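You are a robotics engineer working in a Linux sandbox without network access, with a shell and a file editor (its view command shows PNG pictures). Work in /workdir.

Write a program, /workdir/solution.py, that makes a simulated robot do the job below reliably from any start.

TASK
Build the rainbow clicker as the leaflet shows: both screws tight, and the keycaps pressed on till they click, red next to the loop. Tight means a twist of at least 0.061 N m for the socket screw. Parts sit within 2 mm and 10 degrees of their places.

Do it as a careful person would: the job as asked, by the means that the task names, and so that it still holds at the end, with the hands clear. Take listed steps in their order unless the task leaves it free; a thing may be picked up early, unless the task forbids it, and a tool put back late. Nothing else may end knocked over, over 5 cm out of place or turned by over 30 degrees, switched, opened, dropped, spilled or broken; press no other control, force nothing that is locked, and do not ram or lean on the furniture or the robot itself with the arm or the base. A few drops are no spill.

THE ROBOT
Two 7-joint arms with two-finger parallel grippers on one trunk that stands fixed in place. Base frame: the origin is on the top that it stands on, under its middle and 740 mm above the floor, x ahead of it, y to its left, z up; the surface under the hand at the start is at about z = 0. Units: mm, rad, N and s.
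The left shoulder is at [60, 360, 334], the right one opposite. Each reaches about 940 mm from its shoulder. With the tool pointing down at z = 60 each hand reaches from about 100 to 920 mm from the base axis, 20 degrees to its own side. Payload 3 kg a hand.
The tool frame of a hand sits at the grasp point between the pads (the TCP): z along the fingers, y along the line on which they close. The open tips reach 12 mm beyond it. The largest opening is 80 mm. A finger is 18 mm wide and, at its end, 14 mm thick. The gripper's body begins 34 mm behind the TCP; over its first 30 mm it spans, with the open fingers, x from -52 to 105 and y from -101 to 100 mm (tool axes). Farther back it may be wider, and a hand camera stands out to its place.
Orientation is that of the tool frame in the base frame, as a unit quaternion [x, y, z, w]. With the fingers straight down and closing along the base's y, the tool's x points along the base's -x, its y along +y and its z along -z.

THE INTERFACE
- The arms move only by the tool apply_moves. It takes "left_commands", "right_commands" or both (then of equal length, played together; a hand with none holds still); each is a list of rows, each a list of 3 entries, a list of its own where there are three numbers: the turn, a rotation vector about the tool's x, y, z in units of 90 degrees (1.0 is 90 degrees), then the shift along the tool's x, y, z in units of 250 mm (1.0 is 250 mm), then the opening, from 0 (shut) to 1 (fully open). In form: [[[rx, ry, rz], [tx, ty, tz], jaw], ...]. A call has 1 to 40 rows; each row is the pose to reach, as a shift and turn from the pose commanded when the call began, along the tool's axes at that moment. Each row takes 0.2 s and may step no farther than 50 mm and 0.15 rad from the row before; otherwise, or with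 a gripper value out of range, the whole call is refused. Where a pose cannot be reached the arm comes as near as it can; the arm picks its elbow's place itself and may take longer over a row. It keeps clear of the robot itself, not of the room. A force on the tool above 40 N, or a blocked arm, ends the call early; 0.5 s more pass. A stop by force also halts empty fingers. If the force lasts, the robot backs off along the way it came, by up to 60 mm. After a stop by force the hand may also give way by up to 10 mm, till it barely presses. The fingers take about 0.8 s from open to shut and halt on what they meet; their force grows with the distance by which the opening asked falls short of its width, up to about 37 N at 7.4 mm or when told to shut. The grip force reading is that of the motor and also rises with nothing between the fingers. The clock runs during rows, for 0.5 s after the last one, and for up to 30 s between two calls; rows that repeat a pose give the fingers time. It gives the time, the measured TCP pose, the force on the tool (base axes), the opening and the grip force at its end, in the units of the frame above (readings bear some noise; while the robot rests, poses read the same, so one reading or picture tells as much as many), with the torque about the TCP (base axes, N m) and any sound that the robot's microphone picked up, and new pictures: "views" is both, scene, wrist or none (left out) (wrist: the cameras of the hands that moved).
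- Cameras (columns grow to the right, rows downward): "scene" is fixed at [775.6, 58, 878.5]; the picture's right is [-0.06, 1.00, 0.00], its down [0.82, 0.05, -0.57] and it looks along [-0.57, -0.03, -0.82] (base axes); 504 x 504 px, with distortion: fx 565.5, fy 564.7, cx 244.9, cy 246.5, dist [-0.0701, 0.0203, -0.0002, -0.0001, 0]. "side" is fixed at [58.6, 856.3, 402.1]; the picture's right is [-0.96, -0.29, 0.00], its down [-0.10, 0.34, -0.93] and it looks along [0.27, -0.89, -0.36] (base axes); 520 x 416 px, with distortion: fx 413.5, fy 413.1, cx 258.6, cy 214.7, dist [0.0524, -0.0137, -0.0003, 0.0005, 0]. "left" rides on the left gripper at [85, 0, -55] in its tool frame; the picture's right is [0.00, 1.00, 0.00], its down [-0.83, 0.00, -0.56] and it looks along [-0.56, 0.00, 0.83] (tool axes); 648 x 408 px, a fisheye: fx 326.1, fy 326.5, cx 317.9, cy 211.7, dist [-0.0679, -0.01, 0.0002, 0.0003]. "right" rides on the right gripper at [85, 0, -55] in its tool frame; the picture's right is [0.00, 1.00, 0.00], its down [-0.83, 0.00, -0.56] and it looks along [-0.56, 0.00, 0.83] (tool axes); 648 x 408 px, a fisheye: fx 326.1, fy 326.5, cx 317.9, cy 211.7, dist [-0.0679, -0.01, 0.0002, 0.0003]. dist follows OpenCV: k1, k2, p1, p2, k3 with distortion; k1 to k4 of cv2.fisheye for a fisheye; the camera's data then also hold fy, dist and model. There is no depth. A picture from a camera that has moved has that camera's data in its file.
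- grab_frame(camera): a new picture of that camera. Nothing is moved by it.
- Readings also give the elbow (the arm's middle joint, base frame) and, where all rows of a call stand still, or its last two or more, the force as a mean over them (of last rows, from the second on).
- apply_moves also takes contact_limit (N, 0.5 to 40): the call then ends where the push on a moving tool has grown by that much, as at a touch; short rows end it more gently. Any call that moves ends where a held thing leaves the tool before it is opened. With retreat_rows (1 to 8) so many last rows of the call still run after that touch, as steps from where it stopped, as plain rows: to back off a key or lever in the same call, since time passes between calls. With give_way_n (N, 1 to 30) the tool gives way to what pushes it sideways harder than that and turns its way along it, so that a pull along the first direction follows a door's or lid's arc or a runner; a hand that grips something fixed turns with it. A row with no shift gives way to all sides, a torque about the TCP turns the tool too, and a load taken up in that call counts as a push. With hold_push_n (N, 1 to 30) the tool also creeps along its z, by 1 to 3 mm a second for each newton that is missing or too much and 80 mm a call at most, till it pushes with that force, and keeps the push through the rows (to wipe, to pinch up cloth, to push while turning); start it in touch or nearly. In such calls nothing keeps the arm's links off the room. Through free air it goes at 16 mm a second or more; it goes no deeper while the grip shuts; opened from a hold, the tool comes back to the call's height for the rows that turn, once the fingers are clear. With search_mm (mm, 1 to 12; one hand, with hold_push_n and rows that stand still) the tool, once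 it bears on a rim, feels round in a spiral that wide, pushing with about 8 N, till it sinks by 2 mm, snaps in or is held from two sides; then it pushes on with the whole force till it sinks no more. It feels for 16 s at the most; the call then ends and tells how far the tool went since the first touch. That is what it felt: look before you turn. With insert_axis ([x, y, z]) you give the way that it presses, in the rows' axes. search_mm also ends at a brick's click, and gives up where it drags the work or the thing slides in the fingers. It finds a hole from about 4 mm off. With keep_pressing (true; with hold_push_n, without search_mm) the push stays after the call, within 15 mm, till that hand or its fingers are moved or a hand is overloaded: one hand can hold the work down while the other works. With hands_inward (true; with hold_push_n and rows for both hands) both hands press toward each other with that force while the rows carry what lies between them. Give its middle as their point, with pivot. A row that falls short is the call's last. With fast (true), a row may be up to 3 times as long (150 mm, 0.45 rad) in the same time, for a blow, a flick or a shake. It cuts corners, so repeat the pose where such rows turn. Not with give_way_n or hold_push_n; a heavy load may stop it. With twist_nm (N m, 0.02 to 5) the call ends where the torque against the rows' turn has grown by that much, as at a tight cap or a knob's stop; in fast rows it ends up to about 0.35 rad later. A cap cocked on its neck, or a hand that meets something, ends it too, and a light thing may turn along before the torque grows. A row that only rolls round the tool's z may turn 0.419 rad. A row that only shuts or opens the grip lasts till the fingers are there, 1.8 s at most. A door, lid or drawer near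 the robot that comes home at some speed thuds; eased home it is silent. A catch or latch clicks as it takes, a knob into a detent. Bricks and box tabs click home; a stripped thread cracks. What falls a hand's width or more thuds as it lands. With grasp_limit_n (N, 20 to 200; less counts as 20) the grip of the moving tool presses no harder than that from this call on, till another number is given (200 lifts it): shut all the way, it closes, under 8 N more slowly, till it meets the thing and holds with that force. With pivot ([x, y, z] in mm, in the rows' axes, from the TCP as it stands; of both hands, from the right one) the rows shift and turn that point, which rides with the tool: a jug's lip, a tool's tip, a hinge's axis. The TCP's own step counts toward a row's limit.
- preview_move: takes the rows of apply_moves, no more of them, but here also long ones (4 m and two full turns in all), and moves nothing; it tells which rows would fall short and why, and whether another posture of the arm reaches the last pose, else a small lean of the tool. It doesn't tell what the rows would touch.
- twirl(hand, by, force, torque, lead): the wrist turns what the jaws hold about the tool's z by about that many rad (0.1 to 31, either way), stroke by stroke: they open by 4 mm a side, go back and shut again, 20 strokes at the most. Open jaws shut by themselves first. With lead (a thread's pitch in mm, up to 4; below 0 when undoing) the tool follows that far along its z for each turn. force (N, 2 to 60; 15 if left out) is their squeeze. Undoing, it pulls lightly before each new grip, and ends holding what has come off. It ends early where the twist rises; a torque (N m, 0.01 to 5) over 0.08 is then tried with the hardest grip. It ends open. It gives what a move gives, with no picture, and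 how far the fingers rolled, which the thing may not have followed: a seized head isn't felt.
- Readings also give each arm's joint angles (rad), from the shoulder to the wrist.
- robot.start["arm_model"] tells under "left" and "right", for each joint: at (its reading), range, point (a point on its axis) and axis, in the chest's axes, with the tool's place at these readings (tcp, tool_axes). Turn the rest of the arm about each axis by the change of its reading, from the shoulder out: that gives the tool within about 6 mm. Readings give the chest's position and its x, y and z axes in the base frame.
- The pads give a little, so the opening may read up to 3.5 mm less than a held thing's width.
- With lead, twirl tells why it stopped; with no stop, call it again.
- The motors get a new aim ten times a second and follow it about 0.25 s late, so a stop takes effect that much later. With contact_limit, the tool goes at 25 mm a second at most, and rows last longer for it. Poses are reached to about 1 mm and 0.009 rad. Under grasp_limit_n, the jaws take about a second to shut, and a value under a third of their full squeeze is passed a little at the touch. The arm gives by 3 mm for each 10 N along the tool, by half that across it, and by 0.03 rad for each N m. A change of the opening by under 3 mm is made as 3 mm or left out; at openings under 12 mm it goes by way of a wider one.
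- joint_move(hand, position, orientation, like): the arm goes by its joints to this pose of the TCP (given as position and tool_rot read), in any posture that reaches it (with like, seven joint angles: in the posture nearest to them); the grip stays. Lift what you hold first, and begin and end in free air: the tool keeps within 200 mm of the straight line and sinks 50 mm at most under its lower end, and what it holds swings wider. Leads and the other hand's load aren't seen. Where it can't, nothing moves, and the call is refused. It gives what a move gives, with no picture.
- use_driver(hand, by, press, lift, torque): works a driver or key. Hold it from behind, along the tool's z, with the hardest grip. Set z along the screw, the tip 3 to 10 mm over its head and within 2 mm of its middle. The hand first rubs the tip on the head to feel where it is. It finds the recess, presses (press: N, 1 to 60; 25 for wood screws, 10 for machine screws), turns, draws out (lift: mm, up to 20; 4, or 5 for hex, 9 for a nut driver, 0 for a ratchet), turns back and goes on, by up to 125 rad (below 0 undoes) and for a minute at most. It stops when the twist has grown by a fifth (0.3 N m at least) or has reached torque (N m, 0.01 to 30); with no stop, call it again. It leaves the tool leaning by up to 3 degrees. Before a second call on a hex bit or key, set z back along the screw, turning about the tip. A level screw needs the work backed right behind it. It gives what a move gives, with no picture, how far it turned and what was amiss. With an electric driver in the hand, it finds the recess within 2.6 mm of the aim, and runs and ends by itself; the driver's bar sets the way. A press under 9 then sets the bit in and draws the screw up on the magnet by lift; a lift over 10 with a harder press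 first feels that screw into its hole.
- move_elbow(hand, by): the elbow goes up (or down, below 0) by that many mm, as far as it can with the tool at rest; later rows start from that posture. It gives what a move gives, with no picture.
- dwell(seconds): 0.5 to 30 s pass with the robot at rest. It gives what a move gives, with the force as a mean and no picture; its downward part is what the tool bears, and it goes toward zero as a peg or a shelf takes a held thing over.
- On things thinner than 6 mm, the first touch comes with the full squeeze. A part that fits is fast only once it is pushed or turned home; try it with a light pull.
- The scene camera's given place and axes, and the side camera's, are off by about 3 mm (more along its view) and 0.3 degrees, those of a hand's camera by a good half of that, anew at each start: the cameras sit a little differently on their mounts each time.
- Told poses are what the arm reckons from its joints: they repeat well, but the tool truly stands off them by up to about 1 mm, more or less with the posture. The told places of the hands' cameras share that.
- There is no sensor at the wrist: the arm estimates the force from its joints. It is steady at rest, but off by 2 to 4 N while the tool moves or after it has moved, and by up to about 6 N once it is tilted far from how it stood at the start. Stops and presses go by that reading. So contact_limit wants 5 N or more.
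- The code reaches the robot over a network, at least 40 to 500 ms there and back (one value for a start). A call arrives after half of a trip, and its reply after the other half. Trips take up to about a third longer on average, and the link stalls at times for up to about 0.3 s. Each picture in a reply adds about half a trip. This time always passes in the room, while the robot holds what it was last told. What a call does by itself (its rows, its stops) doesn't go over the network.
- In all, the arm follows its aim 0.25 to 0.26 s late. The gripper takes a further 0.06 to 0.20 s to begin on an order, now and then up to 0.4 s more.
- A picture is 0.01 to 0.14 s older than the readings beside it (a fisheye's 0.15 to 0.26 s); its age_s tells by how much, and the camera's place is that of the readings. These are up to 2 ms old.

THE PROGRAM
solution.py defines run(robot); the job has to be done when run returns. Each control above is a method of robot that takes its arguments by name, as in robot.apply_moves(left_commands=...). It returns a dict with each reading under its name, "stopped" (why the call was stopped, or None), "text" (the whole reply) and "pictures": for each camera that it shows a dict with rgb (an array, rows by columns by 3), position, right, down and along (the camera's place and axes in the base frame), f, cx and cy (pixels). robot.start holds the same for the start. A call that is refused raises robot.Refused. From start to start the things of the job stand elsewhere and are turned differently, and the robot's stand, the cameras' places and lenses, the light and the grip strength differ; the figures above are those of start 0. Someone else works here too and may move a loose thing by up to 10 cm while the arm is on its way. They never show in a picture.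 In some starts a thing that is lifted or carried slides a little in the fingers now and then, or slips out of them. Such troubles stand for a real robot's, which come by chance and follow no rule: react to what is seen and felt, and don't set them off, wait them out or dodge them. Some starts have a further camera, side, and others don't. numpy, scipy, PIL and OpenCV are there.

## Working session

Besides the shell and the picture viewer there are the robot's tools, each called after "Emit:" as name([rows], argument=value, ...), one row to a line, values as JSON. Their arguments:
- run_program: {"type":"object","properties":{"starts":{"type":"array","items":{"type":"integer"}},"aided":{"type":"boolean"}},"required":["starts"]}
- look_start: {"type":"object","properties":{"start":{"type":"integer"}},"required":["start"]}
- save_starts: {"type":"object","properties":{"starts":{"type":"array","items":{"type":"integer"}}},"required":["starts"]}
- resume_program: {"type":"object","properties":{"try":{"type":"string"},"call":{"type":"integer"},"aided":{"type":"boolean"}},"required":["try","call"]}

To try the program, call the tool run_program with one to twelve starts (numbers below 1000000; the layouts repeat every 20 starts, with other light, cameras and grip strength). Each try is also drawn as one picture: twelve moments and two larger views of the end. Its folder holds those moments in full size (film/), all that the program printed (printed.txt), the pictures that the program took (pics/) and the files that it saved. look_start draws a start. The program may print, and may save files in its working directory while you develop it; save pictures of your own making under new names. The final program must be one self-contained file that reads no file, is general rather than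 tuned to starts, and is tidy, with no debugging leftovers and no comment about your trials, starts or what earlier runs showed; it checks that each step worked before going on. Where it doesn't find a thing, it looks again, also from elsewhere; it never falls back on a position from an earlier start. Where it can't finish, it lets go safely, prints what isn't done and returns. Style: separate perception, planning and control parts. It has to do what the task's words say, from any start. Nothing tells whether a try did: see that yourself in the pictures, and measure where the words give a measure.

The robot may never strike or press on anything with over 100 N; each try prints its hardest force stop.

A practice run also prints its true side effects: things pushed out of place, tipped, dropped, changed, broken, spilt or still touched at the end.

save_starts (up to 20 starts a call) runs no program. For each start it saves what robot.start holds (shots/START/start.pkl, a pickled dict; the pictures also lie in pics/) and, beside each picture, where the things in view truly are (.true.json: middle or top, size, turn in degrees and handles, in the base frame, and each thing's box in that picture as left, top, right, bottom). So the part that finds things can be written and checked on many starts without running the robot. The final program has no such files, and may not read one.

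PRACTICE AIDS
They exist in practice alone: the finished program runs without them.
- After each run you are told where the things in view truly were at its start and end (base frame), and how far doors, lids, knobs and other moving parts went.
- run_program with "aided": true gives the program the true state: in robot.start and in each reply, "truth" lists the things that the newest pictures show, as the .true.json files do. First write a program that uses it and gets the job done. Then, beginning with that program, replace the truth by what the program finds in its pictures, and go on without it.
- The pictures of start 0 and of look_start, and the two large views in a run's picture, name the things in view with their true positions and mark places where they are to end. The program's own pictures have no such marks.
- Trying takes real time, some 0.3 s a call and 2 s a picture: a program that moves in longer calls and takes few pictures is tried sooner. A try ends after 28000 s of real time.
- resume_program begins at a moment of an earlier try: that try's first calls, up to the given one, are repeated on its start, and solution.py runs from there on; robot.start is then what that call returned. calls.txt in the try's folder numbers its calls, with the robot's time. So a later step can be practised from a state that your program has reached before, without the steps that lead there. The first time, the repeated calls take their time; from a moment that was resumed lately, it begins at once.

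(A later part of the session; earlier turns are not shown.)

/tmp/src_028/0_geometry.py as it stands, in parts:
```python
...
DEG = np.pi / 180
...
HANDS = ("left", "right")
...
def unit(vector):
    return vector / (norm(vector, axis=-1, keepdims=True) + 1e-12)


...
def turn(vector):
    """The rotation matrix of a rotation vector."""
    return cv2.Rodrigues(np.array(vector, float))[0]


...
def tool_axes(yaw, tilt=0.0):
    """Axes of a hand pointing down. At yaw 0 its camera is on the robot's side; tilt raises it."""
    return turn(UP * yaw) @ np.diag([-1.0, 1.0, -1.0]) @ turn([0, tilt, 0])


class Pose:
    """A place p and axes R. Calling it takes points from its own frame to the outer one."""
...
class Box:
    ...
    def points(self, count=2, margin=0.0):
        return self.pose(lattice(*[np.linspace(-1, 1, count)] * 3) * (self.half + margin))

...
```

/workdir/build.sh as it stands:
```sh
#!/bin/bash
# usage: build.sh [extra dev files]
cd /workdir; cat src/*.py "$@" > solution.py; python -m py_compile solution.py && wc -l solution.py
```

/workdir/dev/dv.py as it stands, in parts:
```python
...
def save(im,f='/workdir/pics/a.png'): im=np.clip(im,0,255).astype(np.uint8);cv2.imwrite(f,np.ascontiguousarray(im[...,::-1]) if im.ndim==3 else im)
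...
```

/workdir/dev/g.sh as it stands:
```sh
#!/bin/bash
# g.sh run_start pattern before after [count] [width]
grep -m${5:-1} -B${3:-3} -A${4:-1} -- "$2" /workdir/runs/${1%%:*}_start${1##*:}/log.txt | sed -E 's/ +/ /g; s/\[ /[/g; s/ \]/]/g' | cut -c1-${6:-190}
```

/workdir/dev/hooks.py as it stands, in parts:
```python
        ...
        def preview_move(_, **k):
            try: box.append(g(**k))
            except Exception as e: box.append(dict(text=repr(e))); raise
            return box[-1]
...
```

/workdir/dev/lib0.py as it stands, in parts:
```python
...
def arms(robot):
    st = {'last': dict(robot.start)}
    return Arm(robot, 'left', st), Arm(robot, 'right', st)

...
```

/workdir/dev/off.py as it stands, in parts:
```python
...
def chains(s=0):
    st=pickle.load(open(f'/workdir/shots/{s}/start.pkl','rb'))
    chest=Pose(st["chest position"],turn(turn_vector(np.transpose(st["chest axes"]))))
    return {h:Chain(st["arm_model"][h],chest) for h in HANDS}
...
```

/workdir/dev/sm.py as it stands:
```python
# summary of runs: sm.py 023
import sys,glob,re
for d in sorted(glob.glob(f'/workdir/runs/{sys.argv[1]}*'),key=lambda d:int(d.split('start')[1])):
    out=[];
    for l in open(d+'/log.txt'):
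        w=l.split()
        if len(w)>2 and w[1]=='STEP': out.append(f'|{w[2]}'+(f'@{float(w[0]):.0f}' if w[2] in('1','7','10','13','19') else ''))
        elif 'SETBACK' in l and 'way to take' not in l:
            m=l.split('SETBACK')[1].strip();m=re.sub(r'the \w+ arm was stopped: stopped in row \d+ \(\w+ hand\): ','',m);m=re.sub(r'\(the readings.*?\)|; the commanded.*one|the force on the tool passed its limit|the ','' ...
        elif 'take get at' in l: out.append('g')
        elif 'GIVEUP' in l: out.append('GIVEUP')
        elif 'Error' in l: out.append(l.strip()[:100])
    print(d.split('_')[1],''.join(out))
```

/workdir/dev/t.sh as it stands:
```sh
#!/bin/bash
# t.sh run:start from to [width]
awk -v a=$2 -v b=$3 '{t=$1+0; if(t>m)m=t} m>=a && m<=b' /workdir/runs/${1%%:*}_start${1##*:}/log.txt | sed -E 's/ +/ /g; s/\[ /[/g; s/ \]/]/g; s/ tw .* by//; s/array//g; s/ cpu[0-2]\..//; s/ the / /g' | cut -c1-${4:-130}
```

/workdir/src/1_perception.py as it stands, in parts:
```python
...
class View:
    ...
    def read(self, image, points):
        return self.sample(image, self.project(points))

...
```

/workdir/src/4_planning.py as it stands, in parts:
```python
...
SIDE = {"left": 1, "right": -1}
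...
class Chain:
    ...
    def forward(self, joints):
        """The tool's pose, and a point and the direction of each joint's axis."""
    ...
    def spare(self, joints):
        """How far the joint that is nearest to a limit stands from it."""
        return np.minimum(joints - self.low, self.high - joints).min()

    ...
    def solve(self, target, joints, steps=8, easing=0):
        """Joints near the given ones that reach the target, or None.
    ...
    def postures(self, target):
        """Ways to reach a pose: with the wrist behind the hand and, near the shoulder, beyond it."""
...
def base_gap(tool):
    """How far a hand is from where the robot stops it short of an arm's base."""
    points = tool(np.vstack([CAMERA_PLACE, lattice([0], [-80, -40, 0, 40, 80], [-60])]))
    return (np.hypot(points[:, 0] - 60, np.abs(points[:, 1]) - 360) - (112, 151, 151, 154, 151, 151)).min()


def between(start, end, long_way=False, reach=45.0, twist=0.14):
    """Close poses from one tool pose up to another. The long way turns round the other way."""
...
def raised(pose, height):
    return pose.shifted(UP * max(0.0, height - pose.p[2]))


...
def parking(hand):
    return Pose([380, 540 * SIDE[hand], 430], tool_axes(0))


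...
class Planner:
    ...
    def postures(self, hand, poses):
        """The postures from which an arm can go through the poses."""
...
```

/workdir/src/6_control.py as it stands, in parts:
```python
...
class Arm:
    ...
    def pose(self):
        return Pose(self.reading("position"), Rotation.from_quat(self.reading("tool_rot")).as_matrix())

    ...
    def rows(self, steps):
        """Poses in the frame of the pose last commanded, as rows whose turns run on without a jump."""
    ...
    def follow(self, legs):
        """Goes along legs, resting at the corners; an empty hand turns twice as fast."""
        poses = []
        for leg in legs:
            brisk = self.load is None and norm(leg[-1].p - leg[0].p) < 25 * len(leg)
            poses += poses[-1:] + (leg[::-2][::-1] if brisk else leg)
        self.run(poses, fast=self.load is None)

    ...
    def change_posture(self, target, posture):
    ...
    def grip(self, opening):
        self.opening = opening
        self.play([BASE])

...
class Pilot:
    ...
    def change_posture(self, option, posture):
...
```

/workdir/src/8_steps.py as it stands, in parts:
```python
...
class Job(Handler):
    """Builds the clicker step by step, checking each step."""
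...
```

```bash
cd /workdir && awk '$2>205 && $2<216' runs/030_start13/calls.txt; cat > solution.py <<'EOF'
import numpy as np
from scipy.spatial.transform import Rotation
EOF
cat > /tmp/x.py <<'EOF'
def run(robot):
    j = Job(robot); arm = j.arms['right']; ch = j.chains['right']
    print(arm.joints, arm.width, arm.pose.p)
    arm.opening = 0
    for q in ([1.63,-0.57,-0.89,2.57,-2.73,-0.46,-1.2],[0.08,-0.57,0.89,2.58,2.73,-0.46,-0.24],[0.25,-0.51,0.75,2.58,2.6,-0.38,-3.24]):
        q = np.array(q); t = ch.forward(q)[0]
        try:
            r = robot.joint_move(hand='right', position=t.p.tolist(), like=q.tolist(), orientation=Rotation.from_matrix(t.R).as_quat().tolist())
            print('ok', r['text'][:300])
        except robot.Refused as e:
            print(t.p, t.tilt / DEG, repr(e))
EOF
./build.sh /tmp/x.py
```

```text
130 205.8 s apply_moves
131 206.9 s apply_moves
132 208.8 s preview_move
133 210.5 s apply_moves
134 214.6 s joint_move
135 214.9 s preview_move
136 215.7 s joint_move
2420 solution.py
```

Emit:
resume_program(try="030_start13", call=134)

```text
start 13: the program ran to its end; ended at 215 s after 3 calls; force stops 0; side effects: clicker switch4 is still touched; picture: runs/031_start13/film.png
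truly, at the start (base frame, mm): key switch middle [254.0, 100.0, 4.0], turned -122.0 degrees; key switch middle [283.0, 136.0, 4.0], turned 168.0 degrees; key switch middle [68.0, -97.0, 4.0], turned 9.0 degrees; key switch middle [389.0, -191.0, 12.0], turned -88.0 degrees; key switch middle [422.0, -253.0, 12.0], turned -126.0 degrees; key switch middle [104.0, 112.0, 4.0], turned 23.0 degrees; top plate middle [334.0, -187.0, 15.0], turned -89.0 degrees; keycap middle [310.0, -387.0, 9.0], turned -79.0 degrees; keycap middle [177.0, -413.0, 6.0], turned -103.0 degrees; keycap middle [310.0, -342.0, 9.0], turned -86.0 degrees; keycap middle [221.0, -332.0, 9.0], turned -23.0 degrees; keycap middle [311.0, -432.0, 9.0], turned -72.0 degrees; keycap middle [270.0, -387.0, 9.0], turned 110.0 degrees; socket screw middle [450.0, -6.0, -2.0], turned -40.0 degrees; socket screw middle [410.0, -94.0, 6.0], turned -110.0 degrees; clicker leaflet middle [583.0, -150.0, 128.0], turned -93.0 degrees
truly, at the end (base frame, mm): key switch middle [243.0, -122.0, 23.0], turned -89.0 degrees; key switch middle [283.0, 136.0, 4.0], turned 168.0 degrees; key switch middle [68.0, -97.0, 4.0], turned 9.0 degrees; key switch middle [379.0, -540.0, 420.0], turned 90.0 degrees; key switch middle [422.0, -253.0, 12.0], turned -126.0 degrees; key switch middle [104.0, 112.0, 4.0], turned 23.0 degrees; top plate middle [334.0, -187.0, 15.0], turned -89.0 degrees; keycap middle [310.0, -387.0, 9.0], turned -79.0 degrees; keycap middle [177.0, -413.0, 6.0], turned -103.0 degrees; keycap middle [310.0, -342.0, 9.0], turned -86.0 degrees; keycap middle [221.0, -332.0, 9.0], turned -23.0 degrees; keycap middle [311.0, -432.0, 9.0], turned -72.0 degrees; keycap middle [270.0, -387.0, 9.0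], turned 110.0 degrees; socket screw middle [450.0, -6.0, -2.0], turned -40.0 degrees; socket screw middle [410.0, -94.0, 6.0], turned -110.0 degrees; hex screwdriver middle [381.0, -421.0, 55.0], turned -89.0 degrees
[-0.52  -0.613  0.005  2.403  0.003  1.347 -0.517] 13.0 [ 379.9 -540.3  430. ]
[237.7205555  -49.6025476  323.77520533] 134.1746152428876 Refused('it found no way there; nothing moved')
[ 341.71874465 -144.79426605  320.35173376] 134.53214429919845 Refused('it found no way there; nothing moved')
[ 350.74886347 -117.46126971  327.56721898] 133.59035610823565 Refused('it found no way there; nothing moved')
```

```bash
cd /workdir && cat > /tmp/x.py <<'EOF'
def run(robot):
    np.set_printoptions(precision=2, suppress=True)
    j = Job(robot); arm = j.arms['right']; ch = j.chains['right']
    arm.opening = 0; home = arm.joints
    def go(q):
        q = np.array(q); t = ch.forward(q)[0]
        try:
            r = robot.joint_move(hand='right', position=t.p.tolist(), like=q.tolist(), orientation=Rotation.from_matrix(t.R).as_quat().tolist())
            print('ok', q, t.p.round(), round(t.tilt / DEG), np.array(r['right_joint angles']), r['right_grip_width']); return True
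        except robot.Refused as e:
            print('NO', q, t.p.round(), round(t.tilt / DEG), str(e)[:60])
    Q = [[0.5,-0.3,0,2.3,0,1.8,-0.5], [0.5,-0.3,0,2.3,0,0.2,-0.5], [0.5,-0.3,0,2.3,0,-0.3,-0.5], [0.5,-0.3,0,2.3,1,0.5,-0.5],
         [0.8,-0.1,0,2.9,2.7,-0.3,-0.5], [0.08,-0.57,0.89,2.58,2.73,-0.46,-0.24], [0.25,-0.51,0.75,2.58,2.6,-0.38,-3.24]]
    for k in range(2):
        for q in Q:
            if go(q): go(home)
        arm.grip(40.0); print('opened')
EOF
./build.sh /tmp/x.py
```

```text
2426 solution.py
```

Emit:
resume_program(try="030_start13", call=134)

```text
start 13: the program ran to its end; ended at 280 s after 26 calls; force stops 0; side effects: none; picture: runs/032_start13/film.png
truly, at the start (base frame, mm): key switch middle [254.0, 100.0, 4.0], turned -122.0 degrees; key switch middle [283.0, 136.0, 4.0], turned 168.0 degrees; key switch middle [68.0, -97.0, 4.0], turned 9.0 degrees; key switch middle [389.0, -191.0, 12.0], turned -88.0 degrees; key switch middle [422.0, -253.0, 12.0], turned -126.0 degrees; key switch middle [104.0, 112.0, 4.0], turned 23.0 degrees; top plate middle [334.0, -187.0, 15.0], turned -89.0 degrees; keycap middle [310.0, -387.0, 9.0], turned -79.0 degrees; keycap middle [177.0, -413.0, 6.0], turned -103.0 degrees; keycap middle [310.0, -342.0, 9.0], turned -86.0 degrees; keycap middle [221.0, -332.0, 9.0], turned -23.0 degrees; keycap middle [311.0, -432.0, 9.0], turned -72.0 degrees; keycap middle [270.0, -387.0, 9.0], turned 110.0 degrees; socket screw middle [450.0, -6.0, -2.0], turned -40.0 degrees; socket screw middle [410.0, -94.0, 6.0], turned -110.0 degrees; clicker leaflet middle [583.0, -150.0, 128.0], turned -93.0 degrees
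truly, at the end (base frame, mm): key switch middle [243.0, -122.0, 23.0], turned -89.0 degrees; key switch middle [283.0, 136.0, 4.0], turned 168.0 degrees; key switch middle [68.0, -97.0, 4.0], turned 9.0 degrees; key switch middle [441.0, -497.0, 1.0], turned 63.0 degrees; key switch middle [422.0, -253.0, 12.0], turned -126.0 degrees; key switch middle [104.0, 112.0, 4.0], turned 23.0 degrees; top plate middle [334.0, -187.0, 15.0], turned -89.0 degrees; keycap middle [310.0, -387.0, 9.0], turned -79.0 degrees; keycap middle [177.0, -413.0, 6.0], turned -103.0 degrees; keycap middle [310.0, -342.0, 9.0], turned -86.0 degrees; keycap middle [221.0, -332.0, 9.0], turned -23.0 degrees; keycap middle [311.0, -432.0, 9.0], turned -72.0 degrees; keycap middle [270.0, -387.0, 9.0], turned 110.0 degrees; socket screw middle [450.0, -6.0, -2.0], turned -40.0 degrees; socket screw middle [410.0, -94.0, 6.0], turned -110.0 degrees; hex screwdriver middle [381.0, -421.0, 55.0], turned -89.0 degrees
  0.   0.2 -0.5] [576. -78. 525.] 126 [ 0.49 -0.3   0.01  2.3   0.01  0.21 -0.51] 13.0
ok [-0.52 -0.61  0.01  2.4   0.    1.35 -0.52] [ 380. -540.  430.] 180 [-0.51 -0.62 -0.    2.41 -0.    1.34 -0.51] 13.0
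ok [ 0.5 -0.3  0.   2.3  0.  -0.3 -0.5] [574. -79. 636.] 97 [ 0.71 -0.3  -0.11  2.28  0.38 -0.3  -0.88] 13.0
ok [-0.52 -0.61  0.01  2.4   0.    1.35 -0.52] [ 380. -540.  430.] 180 [-0.51 -0.62  0.    2.41 -0.    1.34 -0.51] 13.0
ok [ 0.5 -0.3  0.   2.3  1.   0.5 -0.5] [549. -72. 472.] 127 [ 0.5  -0.3   0.    2.3   1.    0.5  -0.51] 13.0
ok [-0.52 -0.61  0.01  2.4   0.    1.35 -0.52] [ 380. -540.  430.] 180 [-0.52 -0.61  0.    2.4   0.    1.35 -0.51] 13.0
NO [ 0.8 -0.1  0.   2.9  2.7 -0.3 -0.5] [ 238. -266.  117.] 172 it found no way there; nothing moved
NO [ 0.08 -0.57  0.89  2.58  2.73 -0.46 -0.24] [ 342. -145.  320.] 135 it found no way there; nothing moved
NO [ 0.25 -0.51  0.75  2.58  2.6  -0.38 -3.24] [ 351. -117.  328.] 134 it found no way there; nothing moved
opened
ok [ 0.5 -0.3  0.   2.3  0.   1.8 -0.5] [ 334. -210.  358.] 142 [ 0.49 -0.3   0.01  2.3   0.    1.8  -0.51] 40.0
ok [-0.52 -0.61  0.01  2.4   0.    1.35 -0.52] [ 380. -540.  430.] 180 [-0.51 -0.61 -0.    2.4   0.    1.35 -0.52] 40.0
ok [ 0.5 -0.3  0.   2.3  0.   0.2 -0.5] [576. -78. 525.] 126 [ 0.49 -0.3   0.01  2.3   0.01  0.2  -0.51] 40.0
ok [-0.52 -0.61  0.01  2.4   0.    1.35 -0.52] [ 380. -540.  430.] 180 [-0.51 -0.62 -0.    2.4  -0.    1.35 -0.51] 40.0
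ok [ 0.5 -0.3  0.   2.3  0.  -0.3 -0.5] [574. -79. 636.] 97 [ 0.73 -0.3  -0.12  2.28  0.41 -0.31 -0.92] 40.0
ok [-0.52 -0.61  0.01  2.4   0.    1.35 -0.52] [ 380. -540.  430.] 180 [-0.51 -0.62 -0.    2.4  -0.    1.35 -0.51] 40.0
ok [ 0.5 -0.3  0.   2.3  1.   0.5 -0.5] [549. -72. 472.] 127 [ 0.49 -0.3   0.01  2.3   1.01  0.5  -0.5 ] 40.0
ok [-0.52 -0.61  0.01  2.4   0.    1.35 -0.52] [ 380. -540.  430.] 180 [-0.52 -0.61  0.    2.4   0.    1.35 -0.51] 40.0
NO [ 0.8 -0.1  0.   2.9  2.7 -0.3 -0.5] [ 238. -266.  117.] 172 it found no way there; nothing moved
ok [ 0.08 -0.57  0.89  2.58  2.73 -0.46 -0.24] [ 342. -145.  320.] 135 [ 0.12 -0.54  0.88  2.58  2.66 -0.47 -0.15] 40.0
ok [-0.52 -0.61  0.01  2.4   0.    1.35 -0.52] [ 380. -540.  430.] 180 [-0.53 -0.61  0.01  2.4   0.01  1.35 -0.52] 40.0
ok [ 0.25 -0.51  0.75  2.58  2.6  -0.38 -3.24] [ 351. -117.  328.] 134 [ 0.27 -0.5   0.74  2.58  2.55 -0.39 -3.18] 40.0
ok [-0.52 -0.61  0.01  2.4   0.    1.35 -0.52] [ 380. -540.  430.] 180 [-0.52 -0.61  0.01  2.4   0.01  1.34 -0.52] 40.0
opened
```

```bash
cd /workdir && cat > /tmp/x.py <<'EOF'
def run(robot):
    np.set_printoptions(precision=2, suppress=True)
    j = Job(robot); arm = j.arms['right']; ch = j.chains['right']
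    arm.opening = 0; home = arm.joints
    def go(q):
        q = np.array(q); t = ch.forward(q)[0]
        try:
            r = robot.joint_move(hand='right', position=t.p.tolist(), like=q.tolist(), orientation=Rotation.from_matrix(t.R).as_quat().tolist())
            return f"ok t{round(t.tilt / DEG)} d{np.abs(np.array(r['right_joint angles']) - q).max():.2f} @{r['time_s']:.0f}"
        except robot.Refused as e:
            return f"NO t{round(t.tilt / DEG)}"
    Q = [[0.08,-0.57,0.89,2.58,2.73,-0.46,-0.24], [0.25,-0.51,0.75,2.58,2.6,-0.38,-3.24], [1.63,-0.57,-0.89,2.57,-2.73,-0.46,-1.2]]
    for n in (6, 4, 3, 2):
        for q in Q:
            line = np.linspace(home, q, n + 1)
            print(n, [go(x) for x in line[1:]], [go(x)[:2] for x in line[-2::-1]])
EOF
./build.sh /tmp/x.py
```

```text
2425 solution.py
```

Emit:
resume_program(try="030_start13", call=134)

```text
start 13: the program ran to its end; ended at 361 s after 90 calls; force stops 0; side effects: clicker switch4 is still touched; picture: runs/033_start13/film.png
truly, at the start (base frame, mm): key switch middle [254.0, 100.0, 4.0], turned -122.0 degrees; key switch middle [283.0, 136.0, 4.0], turned 168.0 degrees; key switch middle [68.0, -97.0, 4.0], turned 9.0 degrees; key switch middle [389.0, -191.0, 12.0], turned -88.0 degrees; key switch middle [422.0, -253.0, 12.0], turned -126.0 degrees; key switch middle [104.0, 112.0, 4.0], turned 23.0 degrees; top plate middle [334.0, -187.0, 15.0], turned -89.0 degrees; keycap middle [310.0, -387.0, 9.0], turned -79.0 degrees; keycap middle [177.0, -413.0, 6.0], turned -103.0 degrees; keycap middle [310.0, -342.0, 9.0], turned -86.0 degrees; keycap middle [221.0, -332.0, 9.0], turned -23.0 degrees; keycap middle [311.0, -432.0, 9.0], turned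 -72.0 degrees; keycap middle [270.0, -387.0, 9.0], turned 110.0 degrees; socket screw middle [450.0, -6.0, -2.0], turned -40.0 degrees; socket screw middle [410.0, -94.0, 6.0], turned -110.0 degrees; clicker leaflet middle [583.0, -150.0, 128.0], turned -93.0 degrees
truly, at the end (base frame, mm): key switch middle [243.0, -122.0, 23.0], turned -89.0 degrees; key switch middle [283.0, 136.0, 4.0], turned 168.0 degrees; key switch middle [68.0, -97.0, 4.0], turned 9.0 degrees; key switch middle [376.0, -541.0, 411.0], turned 90.0 degrees; key switch middle [422.0, -253.0, 12.0], turned -126.0 degrees; key switch middle [104.0, 112.0, 4.0], turned 23.0 degrees; top plate middle [334.0, -187.0, 15.0], turned -89.0 degrees; keycap middle [310.0, -387.0, 9.0], turned -79.0 degrees; keycap middle [177.0, -413.0, 6.0], turned -103.0 degrees; keycap middle [310.0, -342.0, 9.0], turned -86.0 degrees; keycap middle [221.0, -332.0, 9.0], turned -23.0 degrees; keycap middle [311.0, -432.0, 9.0], turned -72.0 degrees; keycap middle [270.0, -387.0, 9.0], turned 110.0 degrees; socket screw middle [450.0, -6.0, -2.0], turned -40.0 degrees; socket screw middle [410.0, -94.0, 6.0], turned -110.0 degrees; hex screwdriver middle [381.0, -421.0, 55.0], turned -89.0 degrees
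6 ['ok t155 d0.01 @216', 'ok t135 d0.02 @217', 'ok t120 d0.01 @219', 'ok t115 d0.01 @220', 'ok t120 d0.08 @221', 'ok t135 d0.07 @223'] ['ok', 'ok', 'ok', 'ok', 'ok', 'ok']
6 ['ok t156 d0.00 @232', 'ok t136 d0.00 @234', 'ok t122 d0.03 @235', 'ok t116 d0.01 @236', 'ok t121 d0.16 @238', 'ok t134 d0.06 @239'] ['ok', 'ok', 'ok', 'ok', 'ok', 'ok']
6 ['ok t155 d0.00 @249', 'ok t134 d0.01 @250', 'ok t120 d0.01 @252', 'ok t115 d0.04 @253', 'ok t120 d0.05 @254', 'ok t134 d0.06 @256'] ['ok', 'ok', 'ok', 'ok', 'ok', 'ok']
4 ['ok t144 d0.01 @266', 'ok t120 d0.01 @267', 'ok t116 d0.06 @269', 'ok t135 d0.10 @271'] ['ok', 'ok', 'ok', 'ok']
4 ['ok t146 d0.00 @280', 'ok t122 d0.04 @282', 'ok t117 d0.03 @283', 'ok t134 d0.06 @285'] ['ok', 'ok', 'ok', 'ok']
4 ['ok t144 d0.01 @294', 'ok t120 d0.01 @296', 'ok t116 d0.02 @298', 'ok t134 d0.07 @300'] ['ok', 'ok', 'ok', 'ok']
3 ['ok t135 d0.02 @309', 'ok t115 d0.01 @311', 'ok t135 d0.08 @314'] ['ok', 'ok', 'ok']
3 ['ok t136 d0.00 @323', 'ok t116 d0.01 @325', 'NO t134'] ['ok', 'ok', 'ok']
3 ['ok t134 d0.01 @333', 'ok t115 d0.04 @336', 'NO t134'] ['ok', 'ok', 'ok']
2 ['ok t120 d0.02 @344', 'NO t135'] ['ok', 'ok']
2 ['ok t122 d0.04 @351', 'NO t134'] ['ok', 'ok']
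2 ['ok t120 d0.00 @358', 'NO t134'] ['ok', 'ok']
```

```bash
cd /workdir && cat > /tmp/e.py <<'EOF'
import sys; sys.path.insert(0,'dev')
from ed import *
print(open('dev/ed.py').read())
EOF
python /tmp/e.py; dev/g.sh 030:6 "no way to lay" 6 1 1 170; echo; dev/g.sh 030:12 "blocked" 6 4 1 170; echo;  dev/g.sh 030:12 "cannot get at" 12 1 1 170
```

```text
import glob
def rep(old,new,count=1):
    hits=[f for f in glob.glob('/workdir/src/*.py') if old in open(f).read()]
    assert len(hits)==1,(len(hits),old[:80])
    s=open(hits[0]).read();assert count==0 or s.count(old)==count,(s.count(old),old[:80]);open(hits[0],'w').write(s.replace(old,new))
def span(start,end,new):
    """replace from start up to (not including) end"""
    hits=[f for f in glob.glob('/workdir/src/*.py') if start in open(f).read()]
    assert len(hits)==1,(len(hits),start)
    s=open(hits[0]).read();assert s.count(start)==1,start;a=s.index(start);b=s.index(end,a+len(start)) if end else len(s);open(hits[0],'w').write(s[:a]+new+s[b:])

 359.7 preview no left [266.43 300. 15.22] y-180.0 t165.0 7 row 1: robot's body; short by 7.0 mm and 0.105 rad; no clear postur
 359.7 preview no left [266.43 300. 15.22] y-180.0 t165.0 9 row 2: robot's body; short by 7.0 mm and 0.105 rad; no clear postur
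 359.7 preview no left [266.9 301.79 15.22] y150.0 t165.0 12 row 1: robot's body; short by 3.0 mm and 0.105 rad; no clear postur
 359.7 preview no left [266.9 301.79 15.22] y150.0 t165.0 14 row 2: robot's body; short by 4.0 mm and 0.105 rad; no clear postur
 359.7 preview no left [266.9 301.79 15.22] y150.0 t165.0 12 row 1: robot's body; short by 3.0 mm and 0.105 rad; no clear postur
 359.7 preview no left [266.9 301.79 15.22] y150.0 t165.0 14 row 2: robot's body; short by 4.0 mm and 0.105 rad; no clear postur
 359.7 SETBACK found no way to lay the switch down v45
 386.0 preview no left [266.43 300. 15.22] y-180.0 t165.0 7 row 1: robot's body; short by 7.0 mm and 0.105 rad; no clear postur

 330.6 fit_hold v37 d [-0.67 -0.35 0.] [0. 0. 0.] ag0.43 es0.67 TRUE [1. -0.4 -0.] y-88.0 t0
 330.6 measure_case v37 d [-0.11 0.21 -0.] [0. 0. 0.2] ag0.98 es0.91 
 337.1 press 5.8 went 6.6 to 30.68 [-2.7 -1.2 -2.2] 12.8
 338.6 press 1.2 went 0.3 to 30.38 [-3.6 -0.9 0.9] 12.8
 342.2 sits v38 d [-0.54 0.4 -0.] [0. 0. -0.2] ag0.70 es0.80 
 342.2 STEP 4 build_in switch real 391
 347.5 STOP left the arm was blocked (arm near the robot's body) None [-1.6 -2. -0.6] 79.9
 347.5 SETBACK the left arm was stopped: stopped in row 8 (left hand): the arm was blocked (arm near the robot's body); the commanded pose is now the measured one v38
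 353.5 take see the switch left c2 [299. 422.45 55.67] y90.0 t165.0 [1. 0.5 -1.3 2.8 -2. -0.3 0.2] cpu2.3
 354.2 elbow [1.04 0.52 -1.32 2.83 -1.97 -0.27 0.19] [1.04 0.52 -1.32 2.83 -1.97 -0.27 0.19]
 365.4 posture left True [1.06 -0.91 -1.32 2.84 -1.99 -0.24 0.21] [0.48 -0.53 0.09 2.77 -0.41 1.85 -0.42] [0.49 -0.53 0.08 2.78 -0.41 1.85 -0.41]

 495.9 preview no left [161.54 427.96 23.71] y-177.0 t128.0 9 row 6: robot's body; short by 8.0 mm and 0.0 rad; another posture o
 495.9 preview no left [161.54 427.96 23.71] y-177.0 t128.0 15 row 12: robot's body; short by 28.0 mm and 0.0 rad; another posture
 497.2 posture left True [-0.07 -0.47 0.24 2.65 0.22 1.86 0.1] [-0.01 -0.47 0.17 2.66 0.21 1.85 0.12] [-0.01 -0.47 0.18 2.65 0.21 1.85 0.12]
 497.2 preview no left [161.54 427.96 23.71] y-177.0 t128.0 10 row 7: robot's body; short by 8.0 mm and 0.0 rad; another posture o
 497.2 preview no left [161.54 427.96 23.71] y-177.0 t128.0 9 row 6: robot's body; short by 8.0 mm and 0.0 rad; another posture o
 497.2 preview no left [161.54 427.96 23.71] y-177.0 t128.0 15 row 12: robot's body; short by 28.0 mm and 0.0 rad; another posture
 497.2 SETBACK found no way to get at the switch v48
 497.2 SETBACK found no way to get at the switch v48
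 497.2 SETBACK found no way to get at the switch v48
 497.2 SETBACK found no way to get at the switch v48
 497.2 SETBACK found no way to get at the switch v48
 497.2 SETBACK found no way to get at the switch v48
 497.2 SETBACK cannot get at the switch v48
 499.8 take see the switch left c20 [233.18 350.35 70.72] y180.0 t120.0 [-0.1 0.3 0.1 2.7 -0. 1.2 0.] cpu0.3
```

```bash
cd /workdir && python dev/sm.py 030 | sed 's/found no way/NW/g; s/+++++*/+*/g' | cut -c1-900
```

```text
start0 |0|1@110[NW to bring switch to its place v20]|2|3|4[NW to bring switch to its place v38]|5g|6g|7@727|8g|9g|10@949[screw does not turn v90]|11[screw does not turn v94]+|12|13@1742|14[NW to bring orange keycap to its place v113]|15|16|17[blue keycap does not click v132]+|18g|19@2391
start1 |0|1@109|2|3|4[NW to bring switch to its place v35]|5g[held thing left tool v43][arm was blocked (arm near robot's body) v49]gg[NW to bring switch to its place v62]|6gg|7@897|8g|9g|10@1130[screw does not turn v113]+[held thing left tool v115]g+GIVEUP|11g[screwdriver does not go in v134]++|12|13@2416|14g[right arm fell short v153]|15|16g|17|18|19@2857
start2 |0|1@120|2|3[NW to park v29]|4[NW to bring switch to its place v35][missed switch v38]|5g[held thing left tool v51]g|6[NW to bring switch to its place v64]+[held thing left tool v71]|7@781|8g|9g|10@1043|11[held thing left tool v107][neither hand can bring screwdriver to its place v107]+*GIVEUP|12g[NW to reach holder v112][NW to lay screwdriver down v112]+*GIVEUP+*|13@1364[NW to reach holder v112][NW to lay screwdriver down v112]+*GIVEUP
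start4 |0|1@102|2|3|4|5|6[NW to bring switch to its place v45]|7@469|8|9g|10@661|11[screw does not turn v83]+[screwdriver does not go in v86]g[NW to reach holder v92][NW to lay screwdriver down v92]+*GIVEUP|12g[screwdriver does not go in v96]|13@1618[NW to bring red keycap to its place v102]g|14|15[NW to bring yellow keycap to its place v118]|16|17g|18|19@2320
start6 |0|1@92|2|3|4|5|6g[NW to lay switch down v45]+*GIVEUP+++|7@601[NW to lay switch down v45]+*GIVEUP+++|8[NW to lay switch down v45]+*GIVEUP
start7 |0|1@91|2gggg|3[NW to bring switch to its place v43]|4g[NW to bring switch to its place v54]|5ggggg[cannot get switch to lie well v74]gggg|6gg|7@1221|8|9g|10@1412[screw does not turn v130]+[NW to get at screwdriver v139]+*[cannot get at screwdriver v139]+*GIVEUP|11[NW to get at screwdriver v151]+*[cannot get at screwdriver v151]+*GIVEUP|12[NW to get at screwdriver v165]+*[cannot get at screwdriver v165]+*GIVEUP
start8 |0|1@126|2|3|4[switch is no longer where it was v35][held thing left tool v40]g[left arm was stopped: stopped (left hand): held thing left tool v46]|5[NW to bring switch to its place v56]|6[NW to park v77]gg[held thing left tool v94]|7@1205|8g[case is not where it was v117]|9g[NW to bring screw to its place v127]g|10@1667[screw does not turn v145]+|11|12|13@2449g|14g|15|16|17g|18g|19@2991
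start10 |0|1@114gg|2g[held thing left tool v35]gg[NW to park v45]|3g|4g|5g[held thing left tool v67]g|6g[missed switch v80][NW to get at switch v84]+*[cannot get at switch v84]+*GIVEUP|7@994|8|9g|10@1252[screw does not turn v128]+[held thing left tool v131]GIVEUP|11[screw does not turn v237]+GIVEUPif _S['t'] - _S.get('begun', 1e9) > 520: raise TimeoutErrorTimeoutError
start12 |0|1@133g|2g|3|4[arm was blocked (arm near robot's body) v38]g|5[NW to get at switch v48]+*[cannot get at switch v48]+*|6[NW to park v59][NW to get at switch v63]+*[cannot get at switch v63]+*GIVEUP|7@766|8g|9g[ at 40 N  v96][NW to park v96][right arm cannot get out of way v96]+*GIVEUP|10@1063[NW to park v96][right arm cannot get out of way v96]+*GIVEUP
start13 |0|1@136|2[NW to bring switch to its place v25]+*GIVEUP|3[NW to bring switch to its place v46]+*GIVEUP|4[NW to bring switch to its place v67]+*GIVEUP
start15 |0|1@110[NW to bring switch to its place v20]|2|3|4|5[NW to bring switch to its place v43]|6[NW to bring switch to its place v51]|7@768|8g|9g|10@1041[screw does not turn v90]|11[screw does not turn v94]|12g|13@1910|14|15|16|17g[NW to lay blue keycap down v146]|18|19@2307
start18 |0|1@130|2|3|4g|5[NW to bring switch to its place v43]|6[NW to park v50]g|7@845|8|9g|10@1076[NW to bring screwdriver to its place v114][NW to reach holder v114]g[held thing left tool v121][screw does not turn v178]GIVEUP|11|12|13@2000[NW to bring red keycap to its place v190]|14g|15|16g[missed green keycap v213][NW to get at green keycap v215]+*[cannot get at green keycap v215]+*GIVEUP|17g|18g|19@3101
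```

```bash
cd /workdir && dev/t.sh 030:6 335 359 200 | head -30; dev/t.sh 030:6 359 360 200 | awk '{$1="";print}' | cut -c1-200 | sort | uniq -c | sort -rn | head -8
```

```text
 340.9 posture left False [-0.48 -0.17 0.33 2.34 -0.07 1.74 -0.16] [1.77 -1.29 -1.05 2.93 2.51 0.03 -1.22] [-0.48 -0.17 0.33 2.34 -0.07 1.74 -0.16]
 342.4 posture left True [-0.48 -0.17 0.33 2.34 -0.07 1.74 -0.16] [-0.51 -0.61 0. 2.4 0. 1.35 -0.51] [-0.51 -0.61 0. 2.4 0. 1.35 -0.51]
 342.4 posture left False [-0.51 -0.61 0. 2.4 0. 1.35 -0.51] [1.77 -1.29 -1.05 2.93 2.51 0.03 -1.22] [-0.51 -0.61 0. 2.4 0. 1.35 -0.51]
 346.7 posture left True [-0.51 -0.61 0. 2.4 0. 1.35 -0.51] [1.67 -1.17 -0.9 2.92 2.5 0.13 -1.14] [1.62 -1.14 -0.83 2.94 2.44 0.16 -1.02]
 351.8 take get at switch left c134 [275.54 331.88 13.51] y-149.0 t165.0 [1.4 0.3 -0.8 2.9 2.9 0.1 -1.7] cpu12.8
 352.6 pick v45 d [0.2 -0.62 0.] [0. 0. 0.6] ag0.41 es0.89 TRUE [-0.3 -0.2 -0.3] y46.0 t0
 358.1 grip 14.4 [2.6 0.6 1.8] 38.1
      2  preview no left [266.9 301.79 15.22] y150.0 t165.0 14 row 2: robot's body; short by 4.0 mm and 0.105 rad; no clear postur
      2  preview no left [266.9 301.79 15.22] y150.0 t165.0 12 row 1: robot's body; short by 3.0 mm and 0.105 rad; no clear postur
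      2  preview no left [266.43 300. 15.22] y-180.0 t165.0 9 row 2: robot's body; short by 7.0 mm and 0.105 rad; no clear postur
      2  preview no left [266.43 300. 15.22] y-180.0 t165.0 7 row 1: robot's body; short by 7.0 mm and 0.105 rad; no clear postur
      1  SETBACK found no way to lay switch down v45
```

```bash
cd /workdir && dev/g.sh 030:12 "40 N" 8 8 1 200; echo; dev/g.sh 030:12 "no way to park" 8 3 1 200
```

```text
 924.7 fit screw [92, 93, 94] [304.99 -211.6 0.99] y-86.9 t80.0 s0.28 True TRUE [-99.4 479.9 15.6] y-34.0 t0
 934.9 posture left True [0.82 -1.15 -0.83 2.32 -0.75 1.74 0.25] [-0.51 -0.61 -0. 2.4 0. 1.35 -0.51] [-0.51 -0.61 -0. 2.4 -0.01 1.35 -0.51]
 939.4 take see the screw right c68 [239. -187.7 91.46] y-90.0 t150.0 [-0.4 -0.3 1.4 2.9 -0. 0.7 -0.6] cpu0.2
 940.1 fit screw [92, 93, 94, 95] [305.78 -207.57 0.99] y-107.4 t80.0 s0.30 True TRUE [-97.3 475.5 15.6] y-34.0 t0
 940.1 SETBACK found no way to take the screw v95
 972.6 posture right True [0.2 -0.89 0.74 2.75 0.13 1.47 -0.98] [1.93 -0.91 -0.94 2.89 -2.44 0.46 0.48] [1.92 -0.9 -0.92 2.89 -2.45 0.46 0.5]
 976.7 take get at the screw right c180 [297.99 -216.77 14.21] y-2.4 t136.0 [2. 0.5 -1. 2.9 -2.5 0.5 0.5] cpu4.9
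 977.5 pick v96 d [0.58 -0.31 0.] [3.1 0. -0.6] ag0.22 es0.33 TRUE [-97.5 475.7 15.6] y-34.0 t0
 979.5 STOP right the force on the tool passed its limit at 40 N (the readings are from after the stop) None [1.1 1.8 2.3] 32.0
 979.5 SETBACK the right arm was stopped: stopped in row 4 (right hand): the force on the tool passed its limit at 40 N (the readings are from after the stop); the commanded pose is now the measured o
 981.2 elbow [2.2 0.53 -1.18 2.9 -2.46 0.37 0.51] [2.18 0.49 -1.18 2.91 -2.44 0.39 0.46]
 984.5 SETBACK found no way to park v96
 984.5 elbow [2.35 0.5 -1.36 2.93 -2.44 0.33 0.43] [2.35 0.5 -1.36 2.93 -2.44 0.33 0.43]
 986.1 SETBACK the right arm cannot get out of the way v96
 986.9 elbow [2.37 0.5 -1.38 2.93 -2.44 0.32 0.43] [2.37 0.5 -1.38 2.93 -2.44 0.32 0.43]
 986.9 elbow [2.37 0.5 -1.38 2.93 -2.44 0.32 0.43] [2.37 0.5 -1.38 2.93 -2.44 0.32 0.43]
 990.7 SETBACK found no way to park v96

 590.3 fit_hold v58 d [0.18 -0.12 0.] [0. -0. -0.] ag0.35 es0.58 TRUE [1. 1. 0.1] y92.0 t0
 590.3 measure_case v58 d [-0.19 0.04 0.] [0. 0. -0.] ag0.66 es0.64 
 597.6 press 4.8 went 3.4 to 32.48 [-1. -1. -0.1] 12.8
 599.5 press 3.4 went 2.3 to 30.18 [-3.1 -1.1 2.9] 12.8
 602.6 sits v59 d [-0.61 -0.47 0.] [-0. -0. 0.4] ag0.73 es0.83 
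 602.6 STEP 6 build_in switch real 709
 602.6 elbow [-0.2 -1.19 1.78 2.89 1.67 1.14 1.67] [-0.37 -0.59 1.81 2.89 1.42 0.57 1.68]
 602.6 elbow [-0.37 -0.59 1.81 2.89 1.42 0.57 1.68] [-0.79 -0.14 2.07 2.97 0.84 0.15 2.05]
 602.6 SETBACK found no way to park v59
 602.6 elbow [-0.79 -0.14 2.07 2.97 0.84 0.15 2.05] [-0.79 -0.14 2.07 2.97 0.85 0.15 2.04]
 624.8 posture left True [-0.33 -0.7 1.03 2.37 0.62 1.24 1.95] [-0.51 -0.61 -0. 2.4 0. 1.35 -0.51] [-0.5 -0.61 -0.01 2.4 -0. 1.35 -0.51]
 627.8 take see the switch right c19 [199.65 -481.37 62.42] y150.0 t120.0 [-0.7 0.3 0. 2.7 -0.1 1.2 -0.] cpu0.5
```

```bash
cd /workdir; cat src/0_geometry.py | sed -n 1,161p | grep -n "^def \|^class \|    def " | cut -c1-110; python - <<'EOF'
import pickle,numpy as np
np.set_printoptions(precision=2,suppress=True,linewidth=200)
exec(open('/workdir/dev/off.py').read())
ch=chains(0)['left']
t,p,a=ch.forward(np.zeros(7));print(p,a,t.p,t.R)
EOF
```

```text
30:def unit(vector):
34:def cross(a, b):
38:def wrap(angle, period=2 * np.pi):
42:def ramp(value, zero, one):
46:def lattice(*axes):
51:def strides(start, end, longest):
56:def turn(vector):
61:def turn_vector(matrix):
65:def swing(start, end):
71:def leaning(heading, tilt=0.0, spin=0.0):
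76:def tool_axes(yaw, tilt=0.0):
81:class Pose:
84:    def __init__(self, p=(0, 0, 0), R=np.eye(3)):
87:    def __call__(self, points):
90:    def __matmul__(self, other):
94:    def inverse(self):
98:    def tilt(self):
102:    def yaw(self):
105:    def shifted(self, shift):
108:    def nudged(self, twist):
112:    def twist_to(self, other):
116:    def levelled(self):
120:class Box:
123:    def __init__(self, frame, low, high, margin=0.0):
128:    def moved(self, frame):
131:    def points(self, count=2, margin=0.0):
134:    def distance(self, points):
138:    def hides(self, eye, points):
148:def finger_boxes(tool, opening):
158:def palm_box(tool):
[[  59.96  360.02  333.9 ]
 [  59.96  360.02  333.9 ]
 [  59.93  360.06  649.92]
 [ 142.49  360.09  649.94]
 [  60.03  360.06 1033.86]
 [  60.03  360.06 1033.86]
 [ -27.97  360.02 1140.86]] [[ 0.  0. -1.]
 [-0.  1.  0.]
 [ 0. -0. -1.]
 [-0.  1. -0.]
 [-0. -0. -1.]
 [-0.  1. -0.]
 [-0.  0. -1.]] [ -27.99  359.96 1240.86] [[ 1. -0.  0.]
 [ 0.  1. -0.]
 [-0.  0.  1.]]
```

```bash
cd /workdir && ls runs/030_start6/film | head -20; python -c "
from PIL import Image
import glob
fs=sorted(glob.glob('runs/030_start6/film/*'))
a=Image.open(fs[-1]);b=Image.open('start0/pics/000_side.png');print(a.size,b.size)
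m=Image.new('RGB',(a.width+b.width,max(a.height,b.height)));m.paste(a,(0,0));m.paste(b,(a.width,0));m.save('pics/a.png')"
```

```text
00_0s.png
01_38s.png
02_75s.png
03_114s.png
04_165s.png
05_233s.png
06_294s.png
07_432s.png
08_619s.png
09_794s.png
10_936s.png
11_1039s.png
(640, 400) (520, 416)
```

View /workdir/pics/a.png

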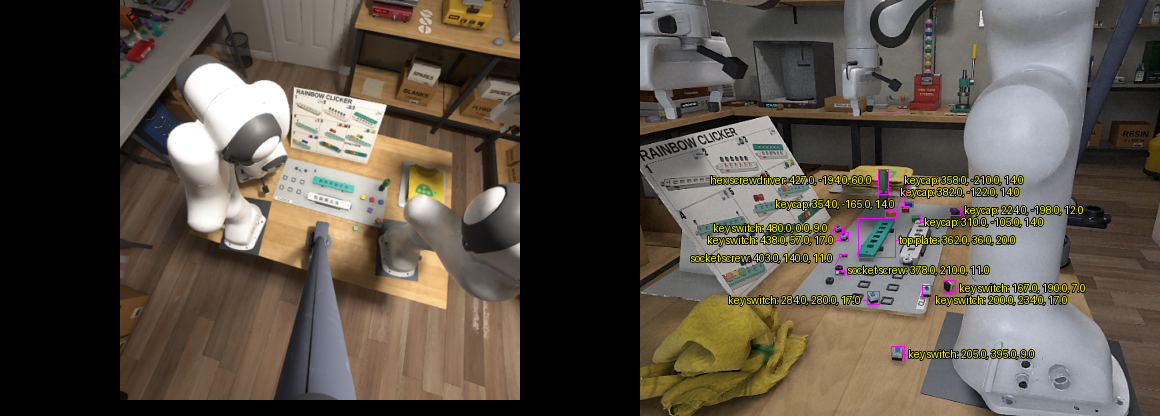

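```bash
cd /workdir && cat > dev/x_self.py <<'EOF'
import pickle, time
def run(robot):
    np.set_printoptions(precision=2, suppress=True, linewidth=200)
    j = Job(robot); t0 = time.time()
    rng = np.random.default_rng(int(abs(robot.start['left_position'][0]) * 10 + robot.start['right_position'][2] * 1e5))
    for arm in j.arms.values():
        above = raised(arm.pose, 345); arm.follow([between(arm.pose, above), between(above, parking(arm.hand))])
        arm.change_posture(parking(arm.hand), next(j.chains[arm.hand].postures(parking(arm.hand))))
    hand = HANDS[rng.integers(2)]; arm, ch = j.arms[hand], j.chains[hand]; home = arm.joints
    def go(q):
        q0 = arm.joints
        for x in np.linspace(q0, q, int(np.abs(q - q0)[:6].max() / 0.9) + 2)[1:]:
            if not arm.change_posture(ch.forward(x)[0], x): return False
        return True
    data = []; moves = []
    while time.time() - t0 < 480:
        a = rng.uniform(-2.4, 1.5) * SIDE[hand]; r = rng.uniform(150, 340)
        pose = Pose([60 + r * np.cos(a), 360 * SIDE[hand] + r * np.sin(a), rng.uniform(70, 200)], tool_axes(rng.uniform(-3.14, 3.14), rng.choice([0, 0, .3, .5, .8, 1])))
        if base_gap(pose) < 5 or (abs(pose.p[1]) < 220 and pose.p[0] < 200): continue
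        qs = list(ch.postures(pose))
        if not qs: continue
        q = qs[rng.integers(len(qs))]
        q = ch.solve(pose, q + rng.normal(0, .5) * np.array([-1, 0, 1, 0, 0, 0, 0]), 30)
        if q is None or ch.spare(q) < .05: continue
        up = q - 0.8 * np.eye(7)[1]
        try:
            ok = go(up) and go(q); moves.append((q, ok, arm.joints))
            if ok:
                for k in range(25):
                    d = unit(rng.normal(size=3) + unit(ch.points[0] * [1, 1, 0] - arm.pose.p)) * rng.uniform(40, 170); w = rng.normal(size=3) * [.25, .25, .7] * rng.integers(2)
                    steps = [Pose(d @ arm.pose.R * s, turn(w * s)) for s in np.arange(1, 25) / 24]
                    r = robot.preview_move(**arm.rows(steps))
                    data.append((hand, arm.joints, arm.pose.p, arm.pose.R, d, w, r['text']))
            go(arm.joints - 0.8 * np.eye(7)[1]); go(home)
        except Bump as e:
            with suppress(Bump): go(arm.joints - 0.8 * np.eye(7)[1]); go(home)
    pickle.dump((data, moves, robot.start['arm_model'], robot.start['chest position'], robot.start['chest axes']), open('self.pkl', 'wb')); print(len(data), len(moves))
EOF
./build.sh dev/x_self.py
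```

```text
2446 solution.py
```

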